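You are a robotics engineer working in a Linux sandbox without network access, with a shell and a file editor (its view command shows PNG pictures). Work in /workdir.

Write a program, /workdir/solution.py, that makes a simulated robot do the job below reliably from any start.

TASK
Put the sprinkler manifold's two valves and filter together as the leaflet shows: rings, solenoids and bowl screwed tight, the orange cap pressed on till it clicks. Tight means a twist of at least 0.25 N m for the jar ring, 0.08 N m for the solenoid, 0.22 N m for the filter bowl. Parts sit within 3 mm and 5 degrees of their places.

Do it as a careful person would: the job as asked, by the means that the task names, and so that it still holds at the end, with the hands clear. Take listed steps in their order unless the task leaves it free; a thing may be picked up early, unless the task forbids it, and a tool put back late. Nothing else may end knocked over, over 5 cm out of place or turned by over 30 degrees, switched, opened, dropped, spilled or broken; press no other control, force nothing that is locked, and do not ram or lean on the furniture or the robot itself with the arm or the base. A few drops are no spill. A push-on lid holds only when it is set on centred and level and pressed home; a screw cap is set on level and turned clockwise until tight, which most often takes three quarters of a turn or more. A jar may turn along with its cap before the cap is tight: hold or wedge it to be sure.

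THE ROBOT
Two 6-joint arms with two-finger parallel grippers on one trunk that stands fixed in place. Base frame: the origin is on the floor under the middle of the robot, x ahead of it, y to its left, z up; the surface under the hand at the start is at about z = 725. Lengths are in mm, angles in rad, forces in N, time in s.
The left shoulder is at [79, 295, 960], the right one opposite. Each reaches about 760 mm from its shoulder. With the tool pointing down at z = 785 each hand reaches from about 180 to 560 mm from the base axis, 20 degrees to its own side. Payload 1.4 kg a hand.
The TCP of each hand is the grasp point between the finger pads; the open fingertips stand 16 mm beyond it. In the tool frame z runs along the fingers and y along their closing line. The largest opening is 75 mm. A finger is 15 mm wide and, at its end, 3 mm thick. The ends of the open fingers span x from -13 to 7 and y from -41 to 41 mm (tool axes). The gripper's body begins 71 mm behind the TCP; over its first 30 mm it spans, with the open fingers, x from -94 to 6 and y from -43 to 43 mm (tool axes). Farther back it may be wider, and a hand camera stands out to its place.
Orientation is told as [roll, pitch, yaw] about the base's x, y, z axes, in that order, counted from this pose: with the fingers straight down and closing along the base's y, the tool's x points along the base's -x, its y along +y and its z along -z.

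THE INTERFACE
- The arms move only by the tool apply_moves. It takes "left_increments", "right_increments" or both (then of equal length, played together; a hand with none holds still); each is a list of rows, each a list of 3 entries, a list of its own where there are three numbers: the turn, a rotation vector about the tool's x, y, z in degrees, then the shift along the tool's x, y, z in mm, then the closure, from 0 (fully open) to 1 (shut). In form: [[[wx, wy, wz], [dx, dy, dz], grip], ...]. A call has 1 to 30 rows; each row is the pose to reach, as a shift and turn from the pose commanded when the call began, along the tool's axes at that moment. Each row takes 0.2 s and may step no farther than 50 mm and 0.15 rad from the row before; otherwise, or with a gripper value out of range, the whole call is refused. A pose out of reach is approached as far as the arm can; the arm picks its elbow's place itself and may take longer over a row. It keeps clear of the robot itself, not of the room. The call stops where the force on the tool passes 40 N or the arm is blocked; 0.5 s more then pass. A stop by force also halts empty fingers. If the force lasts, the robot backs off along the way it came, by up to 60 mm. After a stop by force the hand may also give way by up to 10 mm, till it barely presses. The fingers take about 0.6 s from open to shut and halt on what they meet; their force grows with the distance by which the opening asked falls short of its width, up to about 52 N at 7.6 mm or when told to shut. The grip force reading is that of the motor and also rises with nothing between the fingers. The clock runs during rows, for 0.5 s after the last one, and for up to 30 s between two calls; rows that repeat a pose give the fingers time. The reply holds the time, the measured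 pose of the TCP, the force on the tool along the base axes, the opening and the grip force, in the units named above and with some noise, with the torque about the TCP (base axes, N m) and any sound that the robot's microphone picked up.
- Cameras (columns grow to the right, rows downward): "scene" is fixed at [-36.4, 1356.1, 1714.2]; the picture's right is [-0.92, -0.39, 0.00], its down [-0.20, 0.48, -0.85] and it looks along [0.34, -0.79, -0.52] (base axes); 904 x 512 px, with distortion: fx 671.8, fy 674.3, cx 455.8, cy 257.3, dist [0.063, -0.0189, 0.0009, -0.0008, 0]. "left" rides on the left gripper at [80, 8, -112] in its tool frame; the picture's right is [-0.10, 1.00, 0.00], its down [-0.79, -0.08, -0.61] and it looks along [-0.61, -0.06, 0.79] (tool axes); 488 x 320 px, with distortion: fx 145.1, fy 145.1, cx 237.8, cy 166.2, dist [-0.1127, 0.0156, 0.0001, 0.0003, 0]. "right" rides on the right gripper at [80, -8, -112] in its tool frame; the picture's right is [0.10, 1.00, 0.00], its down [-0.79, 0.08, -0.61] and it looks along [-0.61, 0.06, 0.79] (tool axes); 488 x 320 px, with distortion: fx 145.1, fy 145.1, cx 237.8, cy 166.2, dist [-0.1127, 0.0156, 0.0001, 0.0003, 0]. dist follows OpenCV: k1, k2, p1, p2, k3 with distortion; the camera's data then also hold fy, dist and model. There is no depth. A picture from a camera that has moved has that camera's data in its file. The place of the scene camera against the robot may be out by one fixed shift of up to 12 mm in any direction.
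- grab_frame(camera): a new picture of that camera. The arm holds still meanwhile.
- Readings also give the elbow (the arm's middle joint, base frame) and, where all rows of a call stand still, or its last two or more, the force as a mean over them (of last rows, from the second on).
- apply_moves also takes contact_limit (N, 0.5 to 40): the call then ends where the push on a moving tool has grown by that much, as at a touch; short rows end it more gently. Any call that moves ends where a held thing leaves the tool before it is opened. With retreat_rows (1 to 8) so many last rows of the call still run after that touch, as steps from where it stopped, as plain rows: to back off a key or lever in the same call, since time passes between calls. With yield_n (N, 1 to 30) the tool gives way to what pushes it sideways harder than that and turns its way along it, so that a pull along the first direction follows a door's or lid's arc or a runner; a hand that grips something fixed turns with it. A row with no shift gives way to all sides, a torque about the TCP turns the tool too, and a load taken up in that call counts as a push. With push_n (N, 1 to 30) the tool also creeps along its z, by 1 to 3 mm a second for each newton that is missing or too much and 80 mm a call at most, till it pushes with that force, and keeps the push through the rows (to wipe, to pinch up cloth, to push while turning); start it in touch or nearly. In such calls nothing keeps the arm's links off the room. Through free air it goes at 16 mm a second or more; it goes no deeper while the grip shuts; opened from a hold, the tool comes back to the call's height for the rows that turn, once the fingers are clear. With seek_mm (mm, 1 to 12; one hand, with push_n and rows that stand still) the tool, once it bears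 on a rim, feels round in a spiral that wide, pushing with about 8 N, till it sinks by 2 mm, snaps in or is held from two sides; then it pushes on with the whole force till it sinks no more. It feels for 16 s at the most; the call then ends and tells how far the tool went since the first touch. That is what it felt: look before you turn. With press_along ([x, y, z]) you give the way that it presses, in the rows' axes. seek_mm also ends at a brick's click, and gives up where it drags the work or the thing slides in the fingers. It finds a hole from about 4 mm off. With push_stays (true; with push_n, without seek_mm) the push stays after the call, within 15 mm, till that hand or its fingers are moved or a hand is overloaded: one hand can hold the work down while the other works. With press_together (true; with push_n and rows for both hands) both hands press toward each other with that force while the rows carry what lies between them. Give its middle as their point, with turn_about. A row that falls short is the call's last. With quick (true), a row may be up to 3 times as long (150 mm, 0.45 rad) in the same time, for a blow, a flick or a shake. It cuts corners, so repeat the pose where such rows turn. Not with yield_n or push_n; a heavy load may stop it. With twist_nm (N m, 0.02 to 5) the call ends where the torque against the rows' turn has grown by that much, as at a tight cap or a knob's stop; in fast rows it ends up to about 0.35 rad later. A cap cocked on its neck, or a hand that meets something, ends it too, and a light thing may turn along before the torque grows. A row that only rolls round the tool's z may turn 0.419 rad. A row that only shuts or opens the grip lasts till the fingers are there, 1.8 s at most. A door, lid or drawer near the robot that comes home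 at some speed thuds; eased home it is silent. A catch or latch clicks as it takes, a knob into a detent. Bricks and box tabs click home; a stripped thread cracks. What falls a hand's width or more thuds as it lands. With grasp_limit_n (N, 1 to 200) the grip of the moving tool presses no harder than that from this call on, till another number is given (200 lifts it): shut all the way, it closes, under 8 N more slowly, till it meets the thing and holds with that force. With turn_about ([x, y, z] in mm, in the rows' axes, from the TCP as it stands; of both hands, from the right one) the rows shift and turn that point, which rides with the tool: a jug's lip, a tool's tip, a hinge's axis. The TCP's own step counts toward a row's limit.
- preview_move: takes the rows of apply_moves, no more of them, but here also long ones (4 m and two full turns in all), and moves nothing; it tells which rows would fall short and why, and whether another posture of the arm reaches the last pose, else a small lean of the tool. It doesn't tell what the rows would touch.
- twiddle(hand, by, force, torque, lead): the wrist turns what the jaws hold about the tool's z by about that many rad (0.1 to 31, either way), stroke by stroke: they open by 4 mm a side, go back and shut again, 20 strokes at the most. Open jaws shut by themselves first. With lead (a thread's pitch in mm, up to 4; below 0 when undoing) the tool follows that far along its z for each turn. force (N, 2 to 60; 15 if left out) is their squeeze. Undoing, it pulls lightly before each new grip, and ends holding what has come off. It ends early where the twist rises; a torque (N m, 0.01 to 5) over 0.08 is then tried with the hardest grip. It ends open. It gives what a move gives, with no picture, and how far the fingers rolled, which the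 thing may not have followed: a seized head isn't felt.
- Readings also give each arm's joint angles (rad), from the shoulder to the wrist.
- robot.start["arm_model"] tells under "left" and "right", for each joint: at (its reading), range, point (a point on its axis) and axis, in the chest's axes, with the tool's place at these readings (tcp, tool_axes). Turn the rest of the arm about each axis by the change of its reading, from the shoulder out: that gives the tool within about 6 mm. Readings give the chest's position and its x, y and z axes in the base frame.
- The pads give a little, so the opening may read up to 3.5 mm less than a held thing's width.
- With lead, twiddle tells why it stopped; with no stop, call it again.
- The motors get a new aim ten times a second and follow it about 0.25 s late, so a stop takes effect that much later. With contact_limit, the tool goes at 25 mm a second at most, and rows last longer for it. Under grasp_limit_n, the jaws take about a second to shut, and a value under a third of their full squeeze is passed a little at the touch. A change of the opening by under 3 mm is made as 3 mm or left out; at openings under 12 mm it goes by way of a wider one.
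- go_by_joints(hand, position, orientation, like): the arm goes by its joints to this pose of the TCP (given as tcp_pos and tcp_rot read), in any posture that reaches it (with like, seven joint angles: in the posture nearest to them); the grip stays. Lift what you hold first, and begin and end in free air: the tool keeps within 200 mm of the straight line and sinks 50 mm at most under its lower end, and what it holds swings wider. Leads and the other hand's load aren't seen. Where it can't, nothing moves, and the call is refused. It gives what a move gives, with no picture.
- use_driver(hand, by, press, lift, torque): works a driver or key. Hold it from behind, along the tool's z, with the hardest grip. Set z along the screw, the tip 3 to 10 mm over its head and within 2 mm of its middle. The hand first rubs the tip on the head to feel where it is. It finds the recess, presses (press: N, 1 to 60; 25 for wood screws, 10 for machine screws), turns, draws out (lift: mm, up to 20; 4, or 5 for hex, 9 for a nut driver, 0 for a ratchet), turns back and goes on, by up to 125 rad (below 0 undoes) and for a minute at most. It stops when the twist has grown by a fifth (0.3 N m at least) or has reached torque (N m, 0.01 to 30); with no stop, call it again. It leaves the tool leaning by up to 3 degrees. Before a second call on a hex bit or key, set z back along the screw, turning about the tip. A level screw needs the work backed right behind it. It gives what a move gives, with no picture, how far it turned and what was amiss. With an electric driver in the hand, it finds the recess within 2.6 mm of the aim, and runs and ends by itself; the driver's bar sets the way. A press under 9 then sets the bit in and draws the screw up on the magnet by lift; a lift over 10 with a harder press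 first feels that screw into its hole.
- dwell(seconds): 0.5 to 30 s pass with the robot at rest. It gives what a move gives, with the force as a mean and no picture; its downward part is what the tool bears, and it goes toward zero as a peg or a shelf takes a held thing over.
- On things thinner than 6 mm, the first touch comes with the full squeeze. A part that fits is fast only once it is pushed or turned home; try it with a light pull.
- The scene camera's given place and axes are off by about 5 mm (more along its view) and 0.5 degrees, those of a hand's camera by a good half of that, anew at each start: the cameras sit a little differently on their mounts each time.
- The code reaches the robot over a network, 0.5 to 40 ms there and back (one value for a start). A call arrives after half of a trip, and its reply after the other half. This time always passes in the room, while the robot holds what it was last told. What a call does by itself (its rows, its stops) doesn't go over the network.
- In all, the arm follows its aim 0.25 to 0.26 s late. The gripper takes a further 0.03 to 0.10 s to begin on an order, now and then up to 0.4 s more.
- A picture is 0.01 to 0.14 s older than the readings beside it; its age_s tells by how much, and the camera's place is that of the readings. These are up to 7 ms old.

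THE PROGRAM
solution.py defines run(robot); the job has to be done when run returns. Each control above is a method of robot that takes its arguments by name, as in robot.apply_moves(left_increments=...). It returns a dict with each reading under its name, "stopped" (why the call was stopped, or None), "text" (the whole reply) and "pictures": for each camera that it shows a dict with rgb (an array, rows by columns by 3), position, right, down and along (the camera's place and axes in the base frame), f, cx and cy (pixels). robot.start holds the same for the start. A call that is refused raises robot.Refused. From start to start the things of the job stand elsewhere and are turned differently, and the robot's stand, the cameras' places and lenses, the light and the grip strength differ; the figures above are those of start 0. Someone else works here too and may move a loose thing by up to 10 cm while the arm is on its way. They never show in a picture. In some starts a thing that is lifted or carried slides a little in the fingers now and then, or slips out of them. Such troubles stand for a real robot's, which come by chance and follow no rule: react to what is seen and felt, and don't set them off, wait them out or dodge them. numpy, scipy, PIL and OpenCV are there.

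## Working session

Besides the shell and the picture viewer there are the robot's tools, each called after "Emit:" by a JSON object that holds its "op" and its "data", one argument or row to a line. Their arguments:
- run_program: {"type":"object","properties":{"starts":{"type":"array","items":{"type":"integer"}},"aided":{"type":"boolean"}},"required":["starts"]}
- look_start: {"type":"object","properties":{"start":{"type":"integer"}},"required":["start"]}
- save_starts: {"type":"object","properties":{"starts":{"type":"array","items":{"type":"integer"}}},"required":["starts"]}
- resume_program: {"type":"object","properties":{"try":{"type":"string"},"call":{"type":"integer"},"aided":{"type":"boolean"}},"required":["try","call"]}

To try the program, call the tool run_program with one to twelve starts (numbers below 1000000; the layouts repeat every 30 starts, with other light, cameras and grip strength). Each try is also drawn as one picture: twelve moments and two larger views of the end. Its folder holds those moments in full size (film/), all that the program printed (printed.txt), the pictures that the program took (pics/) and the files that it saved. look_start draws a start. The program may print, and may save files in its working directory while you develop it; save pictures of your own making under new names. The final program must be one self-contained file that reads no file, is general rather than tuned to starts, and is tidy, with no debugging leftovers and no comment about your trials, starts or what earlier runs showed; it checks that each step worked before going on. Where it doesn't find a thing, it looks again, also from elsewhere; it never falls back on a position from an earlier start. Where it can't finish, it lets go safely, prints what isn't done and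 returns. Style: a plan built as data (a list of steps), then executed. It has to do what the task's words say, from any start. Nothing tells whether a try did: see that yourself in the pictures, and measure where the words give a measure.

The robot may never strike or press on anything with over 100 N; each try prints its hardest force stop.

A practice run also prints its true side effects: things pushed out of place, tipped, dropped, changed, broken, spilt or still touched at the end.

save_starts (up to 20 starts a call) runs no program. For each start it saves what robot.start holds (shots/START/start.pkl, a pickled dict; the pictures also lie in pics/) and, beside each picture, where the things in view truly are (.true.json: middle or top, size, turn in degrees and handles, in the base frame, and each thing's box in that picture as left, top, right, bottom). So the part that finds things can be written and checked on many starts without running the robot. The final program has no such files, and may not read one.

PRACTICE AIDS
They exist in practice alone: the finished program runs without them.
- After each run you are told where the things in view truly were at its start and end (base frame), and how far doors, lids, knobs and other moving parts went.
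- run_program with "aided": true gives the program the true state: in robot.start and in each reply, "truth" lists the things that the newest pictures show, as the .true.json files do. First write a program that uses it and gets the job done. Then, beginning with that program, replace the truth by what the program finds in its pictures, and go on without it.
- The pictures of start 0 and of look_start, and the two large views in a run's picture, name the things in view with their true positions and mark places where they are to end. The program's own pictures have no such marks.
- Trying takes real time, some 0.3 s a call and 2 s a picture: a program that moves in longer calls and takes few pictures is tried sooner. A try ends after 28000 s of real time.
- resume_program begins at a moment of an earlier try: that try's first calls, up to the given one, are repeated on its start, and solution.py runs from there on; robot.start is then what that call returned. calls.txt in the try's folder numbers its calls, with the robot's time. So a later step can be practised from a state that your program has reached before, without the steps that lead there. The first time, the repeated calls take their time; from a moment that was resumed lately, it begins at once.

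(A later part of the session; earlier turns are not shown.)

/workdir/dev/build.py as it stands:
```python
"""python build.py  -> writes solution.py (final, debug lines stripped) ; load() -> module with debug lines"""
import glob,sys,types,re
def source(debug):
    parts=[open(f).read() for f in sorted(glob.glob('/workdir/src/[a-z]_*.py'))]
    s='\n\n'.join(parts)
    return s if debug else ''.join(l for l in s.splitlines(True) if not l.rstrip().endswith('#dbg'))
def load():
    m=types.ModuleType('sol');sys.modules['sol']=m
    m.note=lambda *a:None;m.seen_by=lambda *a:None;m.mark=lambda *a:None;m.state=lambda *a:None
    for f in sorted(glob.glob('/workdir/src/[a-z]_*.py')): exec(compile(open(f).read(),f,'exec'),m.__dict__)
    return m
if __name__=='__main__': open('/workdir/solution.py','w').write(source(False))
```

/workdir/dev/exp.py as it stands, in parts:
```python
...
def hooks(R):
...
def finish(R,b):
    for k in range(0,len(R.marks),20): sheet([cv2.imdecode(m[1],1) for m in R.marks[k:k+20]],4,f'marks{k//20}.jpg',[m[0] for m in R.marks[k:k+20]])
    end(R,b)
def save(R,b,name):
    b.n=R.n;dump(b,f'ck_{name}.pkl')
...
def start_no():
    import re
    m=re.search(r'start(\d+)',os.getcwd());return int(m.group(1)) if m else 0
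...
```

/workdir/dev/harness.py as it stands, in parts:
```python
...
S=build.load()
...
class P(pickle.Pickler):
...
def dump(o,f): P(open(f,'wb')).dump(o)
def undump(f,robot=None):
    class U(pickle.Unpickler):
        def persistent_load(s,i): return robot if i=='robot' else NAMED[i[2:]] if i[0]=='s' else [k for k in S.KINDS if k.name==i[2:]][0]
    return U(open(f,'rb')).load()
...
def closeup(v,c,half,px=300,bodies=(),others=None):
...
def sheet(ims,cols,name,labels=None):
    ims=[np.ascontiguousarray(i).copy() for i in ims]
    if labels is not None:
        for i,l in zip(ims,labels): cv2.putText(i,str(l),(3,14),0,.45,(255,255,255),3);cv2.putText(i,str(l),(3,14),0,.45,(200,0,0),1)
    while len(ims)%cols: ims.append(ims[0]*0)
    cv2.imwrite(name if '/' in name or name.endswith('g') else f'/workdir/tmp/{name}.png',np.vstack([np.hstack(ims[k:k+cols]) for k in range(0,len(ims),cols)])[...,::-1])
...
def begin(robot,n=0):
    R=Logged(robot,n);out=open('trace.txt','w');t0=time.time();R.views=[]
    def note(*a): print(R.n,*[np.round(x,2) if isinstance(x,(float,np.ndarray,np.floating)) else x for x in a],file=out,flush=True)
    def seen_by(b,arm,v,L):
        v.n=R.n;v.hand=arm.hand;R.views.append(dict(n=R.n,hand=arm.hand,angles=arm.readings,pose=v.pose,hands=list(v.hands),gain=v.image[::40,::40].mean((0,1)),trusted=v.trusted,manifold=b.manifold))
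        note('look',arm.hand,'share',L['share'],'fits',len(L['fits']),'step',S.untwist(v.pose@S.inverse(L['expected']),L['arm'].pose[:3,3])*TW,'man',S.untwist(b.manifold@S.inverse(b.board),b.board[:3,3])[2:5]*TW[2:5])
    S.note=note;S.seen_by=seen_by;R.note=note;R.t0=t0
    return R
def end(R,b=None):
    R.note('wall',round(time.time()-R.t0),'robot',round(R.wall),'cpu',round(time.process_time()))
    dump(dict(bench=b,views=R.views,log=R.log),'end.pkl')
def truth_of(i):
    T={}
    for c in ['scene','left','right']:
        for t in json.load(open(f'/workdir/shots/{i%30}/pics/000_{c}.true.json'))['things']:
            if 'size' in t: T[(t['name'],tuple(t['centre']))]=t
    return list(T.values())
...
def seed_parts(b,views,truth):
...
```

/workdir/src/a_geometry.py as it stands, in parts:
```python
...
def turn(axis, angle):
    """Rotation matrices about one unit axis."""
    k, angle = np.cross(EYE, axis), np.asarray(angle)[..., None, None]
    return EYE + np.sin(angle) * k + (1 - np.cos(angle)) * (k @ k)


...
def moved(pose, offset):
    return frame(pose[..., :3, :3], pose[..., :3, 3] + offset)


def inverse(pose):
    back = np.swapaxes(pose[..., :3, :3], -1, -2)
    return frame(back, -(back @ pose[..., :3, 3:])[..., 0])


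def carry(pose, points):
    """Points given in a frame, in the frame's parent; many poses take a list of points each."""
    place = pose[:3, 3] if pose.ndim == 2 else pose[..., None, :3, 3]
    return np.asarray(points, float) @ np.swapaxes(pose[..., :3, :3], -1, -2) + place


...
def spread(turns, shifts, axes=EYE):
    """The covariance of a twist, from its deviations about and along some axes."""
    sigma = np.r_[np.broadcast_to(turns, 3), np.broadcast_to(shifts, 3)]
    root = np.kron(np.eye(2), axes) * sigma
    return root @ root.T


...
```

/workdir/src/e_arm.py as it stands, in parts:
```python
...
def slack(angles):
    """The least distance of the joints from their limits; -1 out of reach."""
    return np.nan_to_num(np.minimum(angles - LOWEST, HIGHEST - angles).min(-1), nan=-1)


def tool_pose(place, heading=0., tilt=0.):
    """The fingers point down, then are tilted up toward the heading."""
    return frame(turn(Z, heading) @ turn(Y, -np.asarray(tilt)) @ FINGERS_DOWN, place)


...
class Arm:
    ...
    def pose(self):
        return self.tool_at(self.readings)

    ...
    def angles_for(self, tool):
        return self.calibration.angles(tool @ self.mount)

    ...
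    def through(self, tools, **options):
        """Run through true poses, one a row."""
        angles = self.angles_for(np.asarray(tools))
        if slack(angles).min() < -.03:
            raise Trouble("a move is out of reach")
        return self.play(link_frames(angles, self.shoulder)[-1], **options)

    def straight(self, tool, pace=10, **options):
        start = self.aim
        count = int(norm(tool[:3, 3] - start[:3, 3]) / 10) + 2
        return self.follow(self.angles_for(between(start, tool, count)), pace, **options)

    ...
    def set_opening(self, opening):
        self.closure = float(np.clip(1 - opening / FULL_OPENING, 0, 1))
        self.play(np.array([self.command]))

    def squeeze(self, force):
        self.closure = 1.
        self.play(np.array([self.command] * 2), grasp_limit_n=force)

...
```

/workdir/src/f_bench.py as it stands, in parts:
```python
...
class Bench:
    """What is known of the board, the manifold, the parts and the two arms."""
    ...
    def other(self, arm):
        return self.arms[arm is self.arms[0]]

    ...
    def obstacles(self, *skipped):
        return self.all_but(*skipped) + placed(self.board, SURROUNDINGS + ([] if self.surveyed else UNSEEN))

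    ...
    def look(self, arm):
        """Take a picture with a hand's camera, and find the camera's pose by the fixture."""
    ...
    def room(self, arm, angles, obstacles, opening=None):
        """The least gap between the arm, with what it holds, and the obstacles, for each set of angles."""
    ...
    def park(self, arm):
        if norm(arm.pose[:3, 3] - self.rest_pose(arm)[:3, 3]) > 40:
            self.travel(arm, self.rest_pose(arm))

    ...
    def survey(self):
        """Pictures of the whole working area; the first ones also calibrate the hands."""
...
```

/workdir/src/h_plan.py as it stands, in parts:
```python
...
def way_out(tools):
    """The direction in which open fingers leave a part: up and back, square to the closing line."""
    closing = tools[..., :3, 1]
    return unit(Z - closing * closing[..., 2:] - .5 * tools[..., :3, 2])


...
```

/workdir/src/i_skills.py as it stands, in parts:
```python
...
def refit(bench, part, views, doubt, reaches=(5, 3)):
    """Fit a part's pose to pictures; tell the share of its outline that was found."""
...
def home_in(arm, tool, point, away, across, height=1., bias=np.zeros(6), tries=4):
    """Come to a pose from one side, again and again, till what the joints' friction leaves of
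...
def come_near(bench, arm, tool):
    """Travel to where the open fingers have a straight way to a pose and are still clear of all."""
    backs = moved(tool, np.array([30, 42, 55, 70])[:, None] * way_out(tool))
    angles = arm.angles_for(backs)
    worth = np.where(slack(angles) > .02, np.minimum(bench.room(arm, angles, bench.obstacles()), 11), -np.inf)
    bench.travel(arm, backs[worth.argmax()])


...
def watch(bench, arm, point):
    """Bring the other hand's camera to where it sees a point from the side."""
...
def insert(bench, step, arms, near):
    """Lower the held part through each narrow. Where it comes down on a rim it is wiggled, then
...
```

```bash
cd /workdir/dev; cat > tt.py <<'E'
from harness import *
import glob
def tlog(run,name,lo=0,hi=9999):
    f=glob.glob(f'/workdir/runs/{run.split("_")[0].zfill(3)}_start{run.split("_")[1]}/end.pkl')[0];E=undump(f);last=None;out=[]
    for r in E['log']:
        if lo<=r['n']<=hi:
            T=[(t['centre'],t['tilt'],t['yaw']) for t in r.get('truth') or [] if t['name']==name and 'centre' in t]
            s=' '.join(f"{[int(c) for c in a]} t{b} y{int(y)}".replace(', ',',') for a,b,y in T)
            if T and s!=last: out.append(f"{r['n']}:{s}");last=s
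    print(run,' | '.join(out))
if __name__=='__main__':
    for run in sys.argv[1].split(','): tlog(run,sys.argv[2],*map(int,sys.argv[3:]))
E
python tt.py 12_12,12_13,12_18,12_19,12_22,12_6,12_9 'filter screen' 110; python tt.py 12_6,12_9,12_12,12_13,12_18,12_19 gasket 30 60
```

```text
12_12 110:[581,90,821] t7 y-125 | 111:[578,88,822] t8 y-125 | 114:[578,87,822] t6 y-125 | 115:[576,87,824] t6 y-125 | 116:[577,87,825] t6 y-125 | 117:[579,88,821] t5 y-125 | 118:[580,89,820] t5 y-125 | 119:[580,88,820] t5 y-125 | 120:[578,87,828] t4 y-125 | 121:[578,87,826] t5 y-125 | 122:[578,87,824] t4 y-125 | 123:[580,88,820] t4 y-125 | 124:[581,89,820] t6 y-125 | 142:[582,91,819] t9 y-124 | 145:[583,91,818] t10 y-124 | 146:[583,92,818] t12 y-125 | 147:[583,92,818] t11 y-125 | 149:[583,92,816] t12 y-124 | 150:[583,92,816] t13 y-125 | 151:[583,92,816] t12 y-125 | 154:[584,92,816] t13 y-125 | 156:[583,92,816] t13 y-125 | 157:[584,92,816] t13 y-125 | 158:[584,92,816] t14 y-125 | 159:[585,92,816] t14 y-125 | 161:[584,91,816] t14 y-125 | 162:[584,91,816] t13 y-126 | 163:[584,91,815] t12 y-126 | 164:[584,91,816] t14 y-125 | 165:[585,91,815] t13 y-125 | 169:[584,90,815] t11 y-125 | 170:[583,90,815] t10 y-126 | 171:[583,89,815] t10 y-126 | 173:[583,89,815] t9 y-126 | 174:[584,90,815] t9 y-126 | 175:[583,90,815] t8 y-126 | 178:[583,89,815] t7 y-126 | 179:[582,88,815] t4 y-126 | 180:[581,88,814] t4 y-127 | 182:[582,88,815] t4 y-127 | 183:[581,88,814] t4 y-127 | 184:[582,89,815] t5 y-127 | 185:[581,88,814] t4 y-127 | 186:[581,88,814] t3 y-126 | 188:[581,88,814] t4 y-126 | 189:[581,88,814] t3 y-126 | 190:[581,88,815] t3 y-156
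12_13 110:[630,38,822] t1 y-45 | 111:[631,39,822] t4 y-45 | 112:[629,38,821] t5 y-45 | 115:[628,37,822] t3 y-45 | 116:[629,37,828] t3 y-45 | 117:[628,36,827] t3 y-44 | 118:[627,36,825] t3 y-44 | 119:[630,37,821] t3 y-44 | 120:[631,38,820] t3 y-44 | 121:[629,37,820] t1 y-44 | 122:[628,36,820] t2 y-45 | 124:[628,36,820] t3 y-45 | 125:[629,37,820] t1 y-45 | 126:[631,38,820] t3 y-45
12_18 110:[631,39,821] t11 y-135 | 112:[631,38,821] t10 y-135 | 113:[630,37,825] t10 y-135 | 115:[631,38,825] t10 y-135 | 116:[633,39,820] t9 y-135 | 117:[633,40,819] t11 y-135 | 118:[632,39,820] t11 y-135 | 119:[632,38,826] t10 y-135 | 120:[633,38,826] t10 y-135 | 121:[631,37,823] t10 y-135 | 122:[633,39,820] t10 y-135 | 123:[634,40,819] t10 y-135
12_19 
12_22 110:[583,140,819] t15 y-6 | 111:[583,140,827] t14 y-6 | 112:[583,140,826] t14 y-6 | 113:[583,141,825] t14 y-6 | 114:[584,141,820] t14 y-6 | 115:[585,142,819] t17 y-6 | 148:[596,136,812] t43 y-20 | 151:[598,135,812] t46 y-19 | 152:[601,134,809] t53 y-24 | 153:[600,135,808] t57 y-26 | 155:[601,136,806] t64 y-29 | 156:[600,136,805] t65 y-30 | 157:[600,136,806] t65 y-29 | 161:[600,135,805] t68 y-33 | 162:[600,135,804] t69 y-34 | 163:[600,135,804] t70 y-35 | 164:[600,135,803] t74 y-41 | 165:[600,135,803] t76 y-44 | 166:[599,135,803] t76 y-45 | 167:[598,135,803] t77 y-46 | 168:[597,135,803] t77 y-46 | 170:[597,135,802] t79 y-50 | 171:[596,136,802] t82 y-60 | 172:[595,136,802] t82 y-61 | 173:[580,144,806] t105 y-169
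12_6 110:[581,138,820] t9 y-110 | 111:[580,137,821] t8 y-110 | 112:[579,138,826] t7 y-110 | 113:[579,138,824] t7 y-110 | 114:[580,140,827] t7 y-110 | 115:[582,140,822] t7 y-110 | 116:[583,140,820] t12 y-110 | 117:[581,139,824] t12 y-110 | 120:[580,137,821] t11 y-110 | 121:[580,137,826] t11 y-110 | 122:[580,137,827] t11 y-110 | 123:[580,137,825] t11 y-110 | 124:[581,139,820] t10 y-110 | 125:[582,139,820] t11 y-110 | 126:[581,138,821] t9 y-110 | 127:[581,138,825] t7 y-110 | 128:[580,137,823] t7 y-110 | 129:[581,138,825] t7 y-111 | 130:[582,139,822] t7 y-111 | 131:[584,141,820] t12 y-111 | 132:[585,142,820] t14 y-110 | 133:[585,142,820] t14 y-111 | 167:[601,141,803] t78 y-90 | 170:[604,141,800] t90 y-77 | 171:[605,141,800] t98 y-71 | 172:[606,141,799] t101 y-68 | 173:[606,141,799] t103 y-67 | 174:[608,140,798] t112 y-62 | 175:[608,134,797] t114 y-75 | 176:[605,133,799] t114 y-75 | 179:[605,132,799] t113 y-78 | 180:[605,132,799] t114 y-75 | 182:[605,132,799] t114 y-74 | 183:[605,132,798] t114 y-74 | 184:[608,131,797] t114 y-74 | 186:[607,132,797] t114 y-73 | 187:[607,132,797] t114 y-74 | 190:[609,132,797] t114 y-74 | 191:[609,132,797] t114 y-73 | 194:[609,132,797] t114 y-74 | 195:[609,132,796] t114 y-74 | 196:[609,132,797] t114 y-73 | 197:[609,132,796] t114 y-73 | 200:[608,206,750] t90 y87
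12_9 110:[581,139,821] t11 y-111 | 113:[580,140,822] t8 y-111 | 114:[580,139,827] t8 y-111 | 115:[580,140,826] t8 y-111 | 117:[581,140,820] t7 y-111 | 118:[582,140,820] t10 y-111 | 119:[582,139,820] t11 y-111 | 120:[581,138,825] t10 y-111 | 121:[582,140,828] t9 y-111 | 122:[582,140,826] t10 y-111 | 123:[582,140,820] t10 y-111 | 124:[583,141,819] t13 y-111 | 141:[589,151,812] t43 y-105 | 144:[590,152,811] t47 y-104 | 145:[592,153,809] t54 y-104 | 146:[593,153,808] t58 y-102 | 148:[593,154,802] t83 y-61 | 149:[593,153,801] t84 y-59 | 150:[592,153,801] t84 y-58 | 153:[592,153,801] t85 y-55 | 154:[592,152,801] t88 y-48 | 155:[592,152,801] t87 y-49 | 156:[592,152,801] t88 y-47 | 157:[592,153,800] t90 y-39 | 158:[592,153,800] t91 y-36 | 159:[592,152,800] t92 y-34 | 160:[590,149,801] t95 y-23 | 161:[590,148,801] t94 y-25 | 162:[589,148,801] t93 y-27 | 163:[590,148,801] t95 y-20 | 164:[590,148,801] t97 y-16 | 165:[589,147,801] t97 y-13 | 168:[589,147,801] t95 y-23 | 169:[589,147,801] t95 y-21 | 170:[589,146,801] t95 y-22 | 172:[589,146,801] t97 y-16 | 173:[589,146,801] t97 y-14 | 174:[589,146,801] t98 y-13 | 177:[588,145,801] t93 y-29 | 178:[588,144,801] t93 y-30 | 179:[588,143,801] t92 y-34 | 180:[588,143,800] t90 y-38 | 182:[585,139,800] t90 y-41 | 183:[569,111,799] t75 y-78 | 184:[557,93,780] t48 y-88 | 185:[556,95,777] t42 y-97 | 187:[555,95,777] t42 y-101 | 189:[535,103,772] t59 y172
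12_6 30:[532,-162,747] t0 y-90 | 40:[531,-162,749] t0 y-90 | 41:[533,-160,749] t8 y-88
12_9 30:[532,-162,747] t0 y-90 | 37:[532,-161,747] t0 y-91 | 38:[532,-162,747] t0 y-92
12_12 30:[532,-212,747] t0 y-90 | 38:[533,-212,747] t0 y-90 | 39:[532,-212,747] t0 y-90
12_13 30:[582,-262,747] t0 y-90 | 38:[582,-261,747] t0 y-90 | 39:[582,-262,747] t0 y-90
12_18 30:[582,-262,747] t0 y-90 | 37:[582,-261,747] t0 y-90 | 38:[582,-262,747] t0 y-90
12_19 30:[582,-362,747] t0 y-90 | 38:[582,-361,747] t0 y-90 | 39:[582,-362,747] t0 y-91
```

```bash
cd /workdir/dev; python tt.py 12_12,12_13,12_18,12_19,12_22,12_6,12_9 'filter screen' 55 78 | cut -c1-520; python tt.py 12_12,12_18,12_15 'sprinkler manifold' 30 78; grep -E "^(5[4-9]|6[0-9]) " ../runs/012_start13/trace.txt | cut -c1-130
```

```text
12_12 55:[581,85,834] t0 y-129 | 56:[581,85,828] t1 y-129 | 59:[578,86,822] t1 y-129 | 60:[579,86,823] t1 y-129 | 61:[580,87,820] t1 y-129 | 62:[582,88,820] t3 y-127 | 63:[580,87,820] t3 y-126 | 66:[578,86,820] t1 y-126 | 67:[578,86,825] t4 y-125 | 68:[579,87,827] t5 y-125 | 69:[579,87,825] t5 y-125 | 70:[581,88,822] t5 y-125 | 71:[583,89,823] t2 y-125 | 72:[580,87,821] t2 y-125 | 73:[577,85,826] t3 y-124 | 74:[578,86,826] t2 y-124 | 75:[578,86,824] t2 y-124 | 76:[579,87,821] t2 y-124 | 77:[581,88,820] t3 y-125 | 7
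12_13 55:[630,34,830] t1 y-45 | 56:[629,34,823] t1 y-45 | 59:[628,36,823] t1 y-45 | 60:[628,38,825] t1 y-45 | 62:[630,37,821] t1 y-45 | 63:[632,38,821] t3 y-45 | 64:[630,37,821] t4 y-45 | 67:[629,36,821] t3 y-45 | 68:[628,36,826] t3 y-45 | 69:[628,37,826] t2 y-45 | 70:[628,37,826] t3 y-45 | 71:[630,38,821] t3 y-45 | 72:[632,38,820] t3 y-45 | 73:[631,38,820] t3 y-45 | 74:[627,35,826] t3 y-45 | 75:[627,35,825] t2 y-45 | 76:[627,36,823] t2 y-44 | 77:[629,37,821] t1 y-44 | 78:[631,37,820] t2 y-44
12_18 55:[629,35,827] t1 y-131 | 56:[629,35,826] t1 y-131 | 57:[629,37,823] t1 y-131 | 58:[630,37,824] t2 y-132 | 59:[631,38,821] t2 y-132 | 60:[632,38,822] t2 y-132 | 61:[630,37,821] t3 y-132 | 64:[629,37,822] t4 y-132 | 65:[629,38,827] t4 y-132 | 67:[629,38,827] t3 y-132 | 68:[631,38,820] t3 y-132 | 69:[632,38,819] t3 y-132 | 70:[631,38,819] t3 y-132 | 71:[627,36,824] t2 y-134 | 72:[629,37,827] t2 y-134 | 73:[630,37,826] t2 y-134 | 74:[631,38,822] t3 y-134 | 75:[633,39,823] t3 y-135 | 76:[630,37,822] t5 y-135
12_19 55:[631,-67,832] t0 y-179 | 56:[628,-65,823] t1 y-178 | 59:[630,-64,824] t1 y-179 | 60:[628,-64,822] t0 y-179 | 61:[628,-63,824] t0 y-179 | 62:[629,-63,826] t0 y-179 | 63:[631,-63,822] t1 y-175 | 64:[632,-63,821] t1 y-175 | 65:[629,-64,822] t2 y-175 | 68:[630,-63,821] t1 y-175 | 69:[629,-64,827] t1 y-175 | 70:[630,-63,827] t1 y-175 | 71:[629,-64,825] t1 y-175 | 72:[631,-63,821] t1 y-175 | 73:[631,-63,817] t1 y-175 | 74:[631,-63,814] t1 y-175 | 75:[632,-63,814] t2 y-175
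12_22 55:[581,138,825] t6 y-7 | 56:[581,138,820] t4 y-7 | 57:[581,138,828] t4 y-7 | 58:[581,138,827] t4 y-7 | 59:[580,137,824] t4 y-7 | 60:[581,138,821] t4 y-7 | 61:[583,139,821] t7 y-6 | 62:[581,138,822] t8 y-6 | 63:[579,135,826] t9 y-6 | 64:[580,136,827] t8 y-6 | 65:[581,137,828] t8 y-6 | 66:[582,138,821] t8 y-6 | 67:[582,140,820] t8 y-6 | 68:[580,138,821] t7 y-5 | 71:[579,137,821] t5 y-6 | 72:[581,140,831] t4 y-6 | 73:[581,140,829] t4 y-6 | 74:[580,140,828] t4 y-6 | 75:[581,140,822] t4 y-6 | 76:[582,140,820] t10
12_6 55:[544,-271,792] t0 y-144 | 56:[581,130,831] t0 y-110 | 57:[581,130,829] t0 y-110 | 60:[582,131,824] t1 y-111 | 63:[582,134,823] t2 y-111 | 64:[579,136,822] t2 y-111 | 65:[580,138,824] t2 y-111 | 66:[581,138,824] t2 y-111 | 67:[582,139,822] t2 y-111 | 68:[583,140,821] t8 y-110 | 69:[581,138,822] t9 y-110 | 72:[582,138,821] t8 y-110 | 73:[581,137,825] t9 y-110 | 74:[581,137,825] t8 y-110 | 75:[583,138,828] t8 y-110 | 76:[583,140,820] t9 y-110 | 77:[584,141,820] t10 y-110 | 78:[583,140,820] t11 y-110
12_9 55:[581,135,829] t1 y-111 | 57:[581,136,829] t1 y-111 | 58:[578,136,823] t1 y-111 | 59:[579,137,824] t1 y-110 | 60:[581,138,821] t1 y-111 | 61:[582,139,819] t4 y-111 | 62:[580,138,820] t4 y-110 | 65:[579,137,820] t2 y-110 | 66:[582,138,829] t2 y-111 | 68:[581,138,828] t2 y-111 | 69:[583,138,823] t2 y-111 | 70:[585,141,823] t2 y-111 | 71:[583,139,823] t2 y-111 | 72:[578,135,825] t3 y-111 | 73:[579,137,827] t2 y-110 | 74:[579,137,826] t2 y-110 | 75:[580,138,820] t2 y-110 | 76:[582,139,820] t4 y-110 | 77:[580,138
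12_12 
12_18 34:[635,-50,762] t0 y-90
12_15 
54 look right share 0.51 fits 1 step [-0.13  0.48 -0.03  1.74 -1.08 -0.57] man [-0.05  0.27  0.3 ]
55 look left share 0.54 fits 1 step [ 0.4  -0.49 -0.27  7.37 -4.    2.87] man [-0.01  0.17  0.09]
55 guide [-0.1  -0.38 -0.43] 0.49
55 guide [-0.43 -0.23 -0.08] 0.45
55 refit filter screen 2 [ 0.64  0.98 -0.01 -0.99 -0.57 -2.08] 0.41
55 hover [ 0.09 -1.67 58.4   1.46 -0.58] lag [ 0.15  0.27 -1.08] Fz -0.1
55 TRUTH filter screen [630.0, 34.0, 830.0] tilt 1 yaw -45.0 est-true [1.17 0.06 0.39]
56 miss [-0.17 -0.12  0.03  0.15  0.12  1.63]
57 look right share 0.48 fits 1 step [-0.02  0.09  0.02 -0.56 -1.86 -1.09] man [-0.04  0.2   0.13]
58 look left share 0.52 fits 1 step [ 0.08  0.2  -0.06  0.94 -0.35  0.21] man [-0.02  0.14  0.03]
58 guide [-0.29 -0.27 -0.75] 0.49
58 guide [-0.43 -0.03 -0.38] 0.35
58 refit filter screen 2 [-0.1   0.39  0.    0.24 -0.12  0.53] 0.4
59 miss [ 0.06 -0.47 -0.04  1.3   0.63  0.82]
60 miss [-0.03 -0.12 -0.08  0.52 -0.92 -1.07]
61 miss [-0.04  0.03  0.    0.09 -0.19 -0.94]
61 entry [-0.09  0.18 53.44 -0.03 -0.04] lag [ 1.03 -0.18 -0.18] Fz 1.2
62 sink 44.0 wiggle 0 [ 1.32  0.41 48.81 -0.34 -0.02] lag [-0.08 -0.41 -4.52] Fz 5.4
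63 sink 44.0 wiggle 2.5 [ 4.41  1.52 48.7  -1.43 -0.5 ] lag [-2.39 -1.11 -4.25] Fz 1.2
64 miss [ 0.05  0.51  0.   -2.04 -0.46  2.66]
65 look right share 0.49 fits 1 step [-0.06  0.16  0.09 -0.29  0.04 -1.45] man [ 0.    0.09 -0.  ]
66 look left share 0.52 fits 1 step [ 0.03  0.11 -0.06  0.5  -0.1  -0.08] man [ 0.07 -0.06 -0.08]
66 guide [-0.23 -0.37 -0.78] 0.46
66 guide [-0.59  0.02 -0.62] 0.37
66 refit filter screen 2 [-1.03  1.27 -0.   -0.67 -0.18  0.44] 0.35
67 miss [ 0.35  0.22 -0.09 -0.86  0.92  1.62]
68 miss [ 0.36  0.09 -0.07  0.55  0.59 -2.05]
69 miss [-0.24  0.33  0.02 -0.47 -0.31 -1.73]
```

```bash
cd /workdir/dev; python - <<'E'
from harness import *
for s,n in ((6,40),(9,37),(13,38),(12,38)):
    E=undump(f'../runs/012_start{s}/end.pkl')
    for r in E['log']:
        if n-1<=r['n']<=n+2:
            h='left' if 'left_increments' in r['args'] else 'right'
            print(s,r['n'],r['time_s'],np.array(r[h+'_tcp_pos']),np.array(r[h+'_tcp_rot']),np.array(r[h+'_wrist_force']),r[h+'_opening'],r[h+'_gripper_force'],len(r['args'].get(h+'_increments',[])))
print(r['text']);print([ (k) for k in r])
E
ls ../runs/012_start6/pics | grep png | tr '\n' ' ' | cut -c1-600
```

```text
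6 39 60.1 [ 525.4 -160.8  760.9] [ 0.01 -0.81 -0.57] [-7.5  7.6  1.6] 63.2 0.1 7
6 40 62.6 [ 525.3 -161.3  760.8] [-0.   -0.81 -0.56] [-8.2  8.9  1.9] 49.2 5.9 2
6 41 64.8 [ 524.9 -160.4  778.4] [ 0.   -0.8  -0.56] [ 8.5 -9.1 -3. ] 27.2 0.1 5
6 42 66.8 [ 525.  -160.5  778.2] [ 0.   -0.8  -0.56] [ 1.2 -1.   0.4] 75.2 0.0 1
9 36 50.7 [ 520.5 -160.5  763.9] [ 0.07 -0.91  0.12] [-4.  -0.9  3.1] 63.1 0.1 6
9 37 52.6 [ 520.9 -159.5  764.3] [ 0.07 -0.91  0.12] [-0.9 -0.3  2.3] 48.6 4.9 2
9 38 54.7 [ 520.3 -159.5  782.4] [ 0.07 -0.91  0.12] [ 2.1  0.2 -4. ] 29.3 0.0 5
9 39 55.4 [302.9 412.5 937. ] [0.06 0.02 0.37] [-0.2 -0.1  0.5] 74.9 0.1 1
13 37 57.1 [ 575.5 -263.   759.2] [ 0.02 -0.8   0.18] [-5.1 -0.1  1.6] 63.0 0.0 7
13 38 59.0 [ 576.1 -263.   759.5] [ 0.01 -0.8   0.19] [-1.  -0.7  1.6] 48.5 13.6 2
13 39 61.0 [ 576.1 -263.2  778.9] [ 0.01 -0.8   0.19] [-1.1 -0.2 -0.1] 28.2 0.0 5
13 40 61.7 [284.  402.6 957.7] [ 0.01 -0.11  0.51] [-0.1 -0.8  0.5] 75.0 0.0 1
12 37 53.4 [ 531.7 -205.1  757.2] [-0.05 -0.81 -1.16] [ 0.  -0.1  1.7] 63.0 0.1 7
12 38 55.1 [ 532.1 -205.5  757.3] [-0.07 -0.81 -1.14] [-5.2 -2.9  1.9] 49.5 7.8 2
12 39 57.9 [ 530.8 -206.   776.6] [-0.07 -0.81 -1.14] [-2.2 -1.8  0.3] 18.2 0.0 5
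12 40 58.6 [313.9 413.4 937.1] [0.   0.01 0.4 ] [ 0.4  0.5 -0.2] 75.1 0.1 1
time_s: 293.8
left_tcp_pos: [315.3, 413.3, 938.6]
left_tcp_rot: [-0.007, -0.005, 0.398]
left_wrist_force: [3.6, 1.4, 1.4]
left_moment: [0.0, 0.01, -0.05]
left_opening: 75.1
left_gripper_force: 0.0
left_joint angles: [-0.419, 0.202, 0.0, 1.766, 1.168, 1.564, -0.021]
left_elbow: [127.0, 330.0, 1218.9]
right_tcp_pos: [578.9, 90.2, 825.3]
right_tcp_rot: [0.321, -1.33, -0.012]
right_wrist_force: [4.4, -3.8, 9.3]
right_moment: [-0.26, -0.17, 0.16]
right_opening: 38.0
right_gripper_force: 35.2
right_joint angles: [0.735, 1.04, 0.0, 1.508, -0.728, 1.976, 0.178]
right_elbow: [243.9, -134.0, 1093.8]
right joints allow a turn about the tool's z of: [1.745, -2.269]
chest position: [-0.1, -0.1, 960.0]
chest axes: [[1.0, 0.0, 0.0001], [0.0, 1.0, 0.0001], [-0.0001, -0.0001, 1.0]]
['stopped', 'text', 'time_s', 'left_tcp_pos', 'left_tcp_rot', 'left_wrist_force', 'left_moment', 'left_opening', 'left_gripper_force', 'left_joint angles', 'left_elbow', 'right_tcp_pos', 'right_tcp_rot', 'right_wrist_force', 'right_moment', 'right_opening', 'right_gripper_force', 'right_joint angles', 'right_elbow', "right joints allow a turn about the tool's z of", 'chest position', 'chest axes', 'truth', 'n', 'call', 'args']
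000_left.png 000_right.png 000_scene.png 005_left.png 008_left.png 010_left.png 013_left.png 015_left.png 017_left.png 020_left.png 024_right.png 026_right.png 029_right.png 031_right.png 033_right.png 036_right.png 038_right.png 044_left.png 062_right.png 073_right.png 074_left.png 076_right.png 077_left.png 087_right.png 088_left.png 106_right.png 107_left.png 116_right.png 117_left.png 134_right.png 135_left.png 144_right.png 145_left.png 163_right.png 164_left.png 169_right.png 178_right.png 183_right.png 189_left.png 198_left.png 199_right.png 202_left.png 203_right.png 211_left.png 212_r
```

```bash
cd /workdir; cat > solution.py <<'E'
import sys
sys.path.insert(0,'/workdir/dev')
from exp import *
def run(robot):
    R=begin(robot);hooks(R);b=None;n=start_no()
    force,low,wig={1:(1,-6,0),3:(2,-6,0),4:(4,-6,0),7:(10,-6,0),8:(25,-6,0),10:(60,-6,0),11:(2,-6,1),14:(6,-6,1),16:(25,-6,1),20:(4,-4,0),21:(-49.5,-6,0),23:(-48,-6,0)}[n]
    try:
        b=S.Bench(R);V=b.survey();seed_parts(b,V,truth_of(n));save(R,b,'survey');dump(V,'survey.pkl');del V
        part=[p for p in b.parts if p.kind is S.GASKET][0];arm=b.arms[1];c=part.pose[:3,3];best=[]
        for hd in np.arange(-40,61,10):
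            for tl in (20,30,40,50):
                t=S.tool_pose(np.zeros(3),hd*S.DEG,tl*S.DEG);t=S.moved(t,c+1.9*S.Z-S.carry(t,(0,0,10)));t=S.moved(t,S.Z*(c[2]+low-S.carry(t,(6.5,0,16))[2]))
                a=arm.angles_for(t[None])
                if S.slack(a)[0]>.1: best.append((min(b.room(arm,a,b.obstacles(part)[1:],63)[0],8)-tl/20-abs(hd)/50,hd,tl,t))
        _,hd,tl,tool=max(best,key=lambda x:x[0]);R.note('grip',hd,tl,_)
        b.park(b.other(arm));arm.set_opening(63);S.come_near(b,arm,tool);g=S.inverse(part.pose)@tool
        part.views.append(b.look(arm));S.refit(b,part,part.views,S.spread(.1*S.DEG,(1,1,.1)));tool=part.pose@g
        S.home_in(arm,tool,tool[:3,3],6*S.way_out(tool),.8,1,tries=4)
        ws=S.watch(b,arm,c);ims=[];lab=[]
        def snap(w):
            T=[(t['centre'],t['tilt'],t['size']) for t in R.truth if t['name']=='gasket'];R.note('G',w,T,arm['opening'],arm['gripper_force'],(arm.pose-tool)[:3,3],np.array(arm['wrist_force']))
            for a in [arm]+ws: ims.append(closeup(b.look(a),c+5*S.Z,40,300));lab.append(f'{n} {w}')
        snap('open')
        if force>0: arm.squeeze(force)
        else: arm.set_opening(-force)
        snap('shut');aim=arm.aim
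        for dz in (2,4,6,9,14):
            t=S.moved(aim,dz*S.Z)
            if wig: arm.through([S.moved(t,2*S.turn(S.Z,a)@S.X) for a in np.arange(6)*70*S.DEG]+[t])
            else: arm.straight(t,1.5)
            snap(dz)
        sheet(ims,4+3*0 if len(ws) else 7,'g.jpg',lab)
    except Exception: R.note(traceback.format_exc())
    finally: finish(R,b)
E
python dev/dry.py 2>&1 | tail -3; cat dev/dry.py
```

```text
    force,low,wig={1:(1,-6,0),3:(2,-6,0),4:(4,-6,0),7:(10,-6,0),8:(25,-6,0),10:(60,-6,0),11:(2,-6,1),14:(6,-6,1),16:(25,-6,1),20:(4,-4,0),21:(-49.5,-6,0),23:(-48,-6,0)}[n]
                  ~~~~~~~~~~~~~~~~~~~~~~~~~~~~~~~~~~~~~~~~~~~~~~~~~~~~~~~~~~~~~~~~~~~~~~~~~~~~~~~~~~~~~~~~~~~~~~~~~~~~~~~~~~~~~~~~~~~~~~~~~~~~~~~~~~~~~~~~~~~~~~~~~~~~~~^^^
KeyError: 0
"""run solution.py on the mock"""
from mock import *
import importlib.util
os.makedirs('/workdir/tmp/dry',exist_ok=True);os.chdir('/workdir/tmp/dry')
sp=importlib.util.spec_from_file_location('solx','/workdir/solution.py');m=importlib.util.module_from_spec(sp);sp.loader.exec_module(m)
M=Mock(int(sys.argv[1]) if len(sys.argv)>1 else 0);M.start['truth']=truth_of(0)
old=S.Arm.squeeze
def sq(a,f):
    old(a,f);a.reply[a.hand+'_opening']=M.w
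    M.st[a.hand+'_opening']=M.w
S.Arm.squeeze=sq
ow=S.open_width
def ow2(r): M.w=2*r;return ow(r)
S.open_width=ow2
m.run(M)
```

```bash
cd /workdir; sed -i 's/23:(-48,-6,0)}\[n\]/23:(-48,-6,0),0:(4,-6,1)}[n]/' solution.py; python dev/dry.py 2>&1 | tail -3; grep -vE "look|miss" tmp/dry/trace.txt | tail -12 | cut -c1-200
```

```text
35 refit gasket 6 [-0.   -0.   -0.   -0.   -0.02 -0.  ] 0.01
37 G open [([582.0, -162.0, 747.0], 0, [50.0, 50.0, 4.0])] 63.0 0.0 [ 0.02  0.01 -0.02] [ 1.1  0.8 -0.2]
40 Traceback (most recent call last):
  File "/workdir/solution.py", line 24, in run
    if force>0: arm.squeeze(force)
                ~~~~~~~~~~~^^^^^^^
  File "/workdir/dev/dry.py", line 9, in sq
    old(a,f);a.reply[a.hand+'_opening']=M.w
                                        ^^^
AttributeError: 'Mock' object has no attribute 'w'

40 wall 8 robot 3 cpu 9
```

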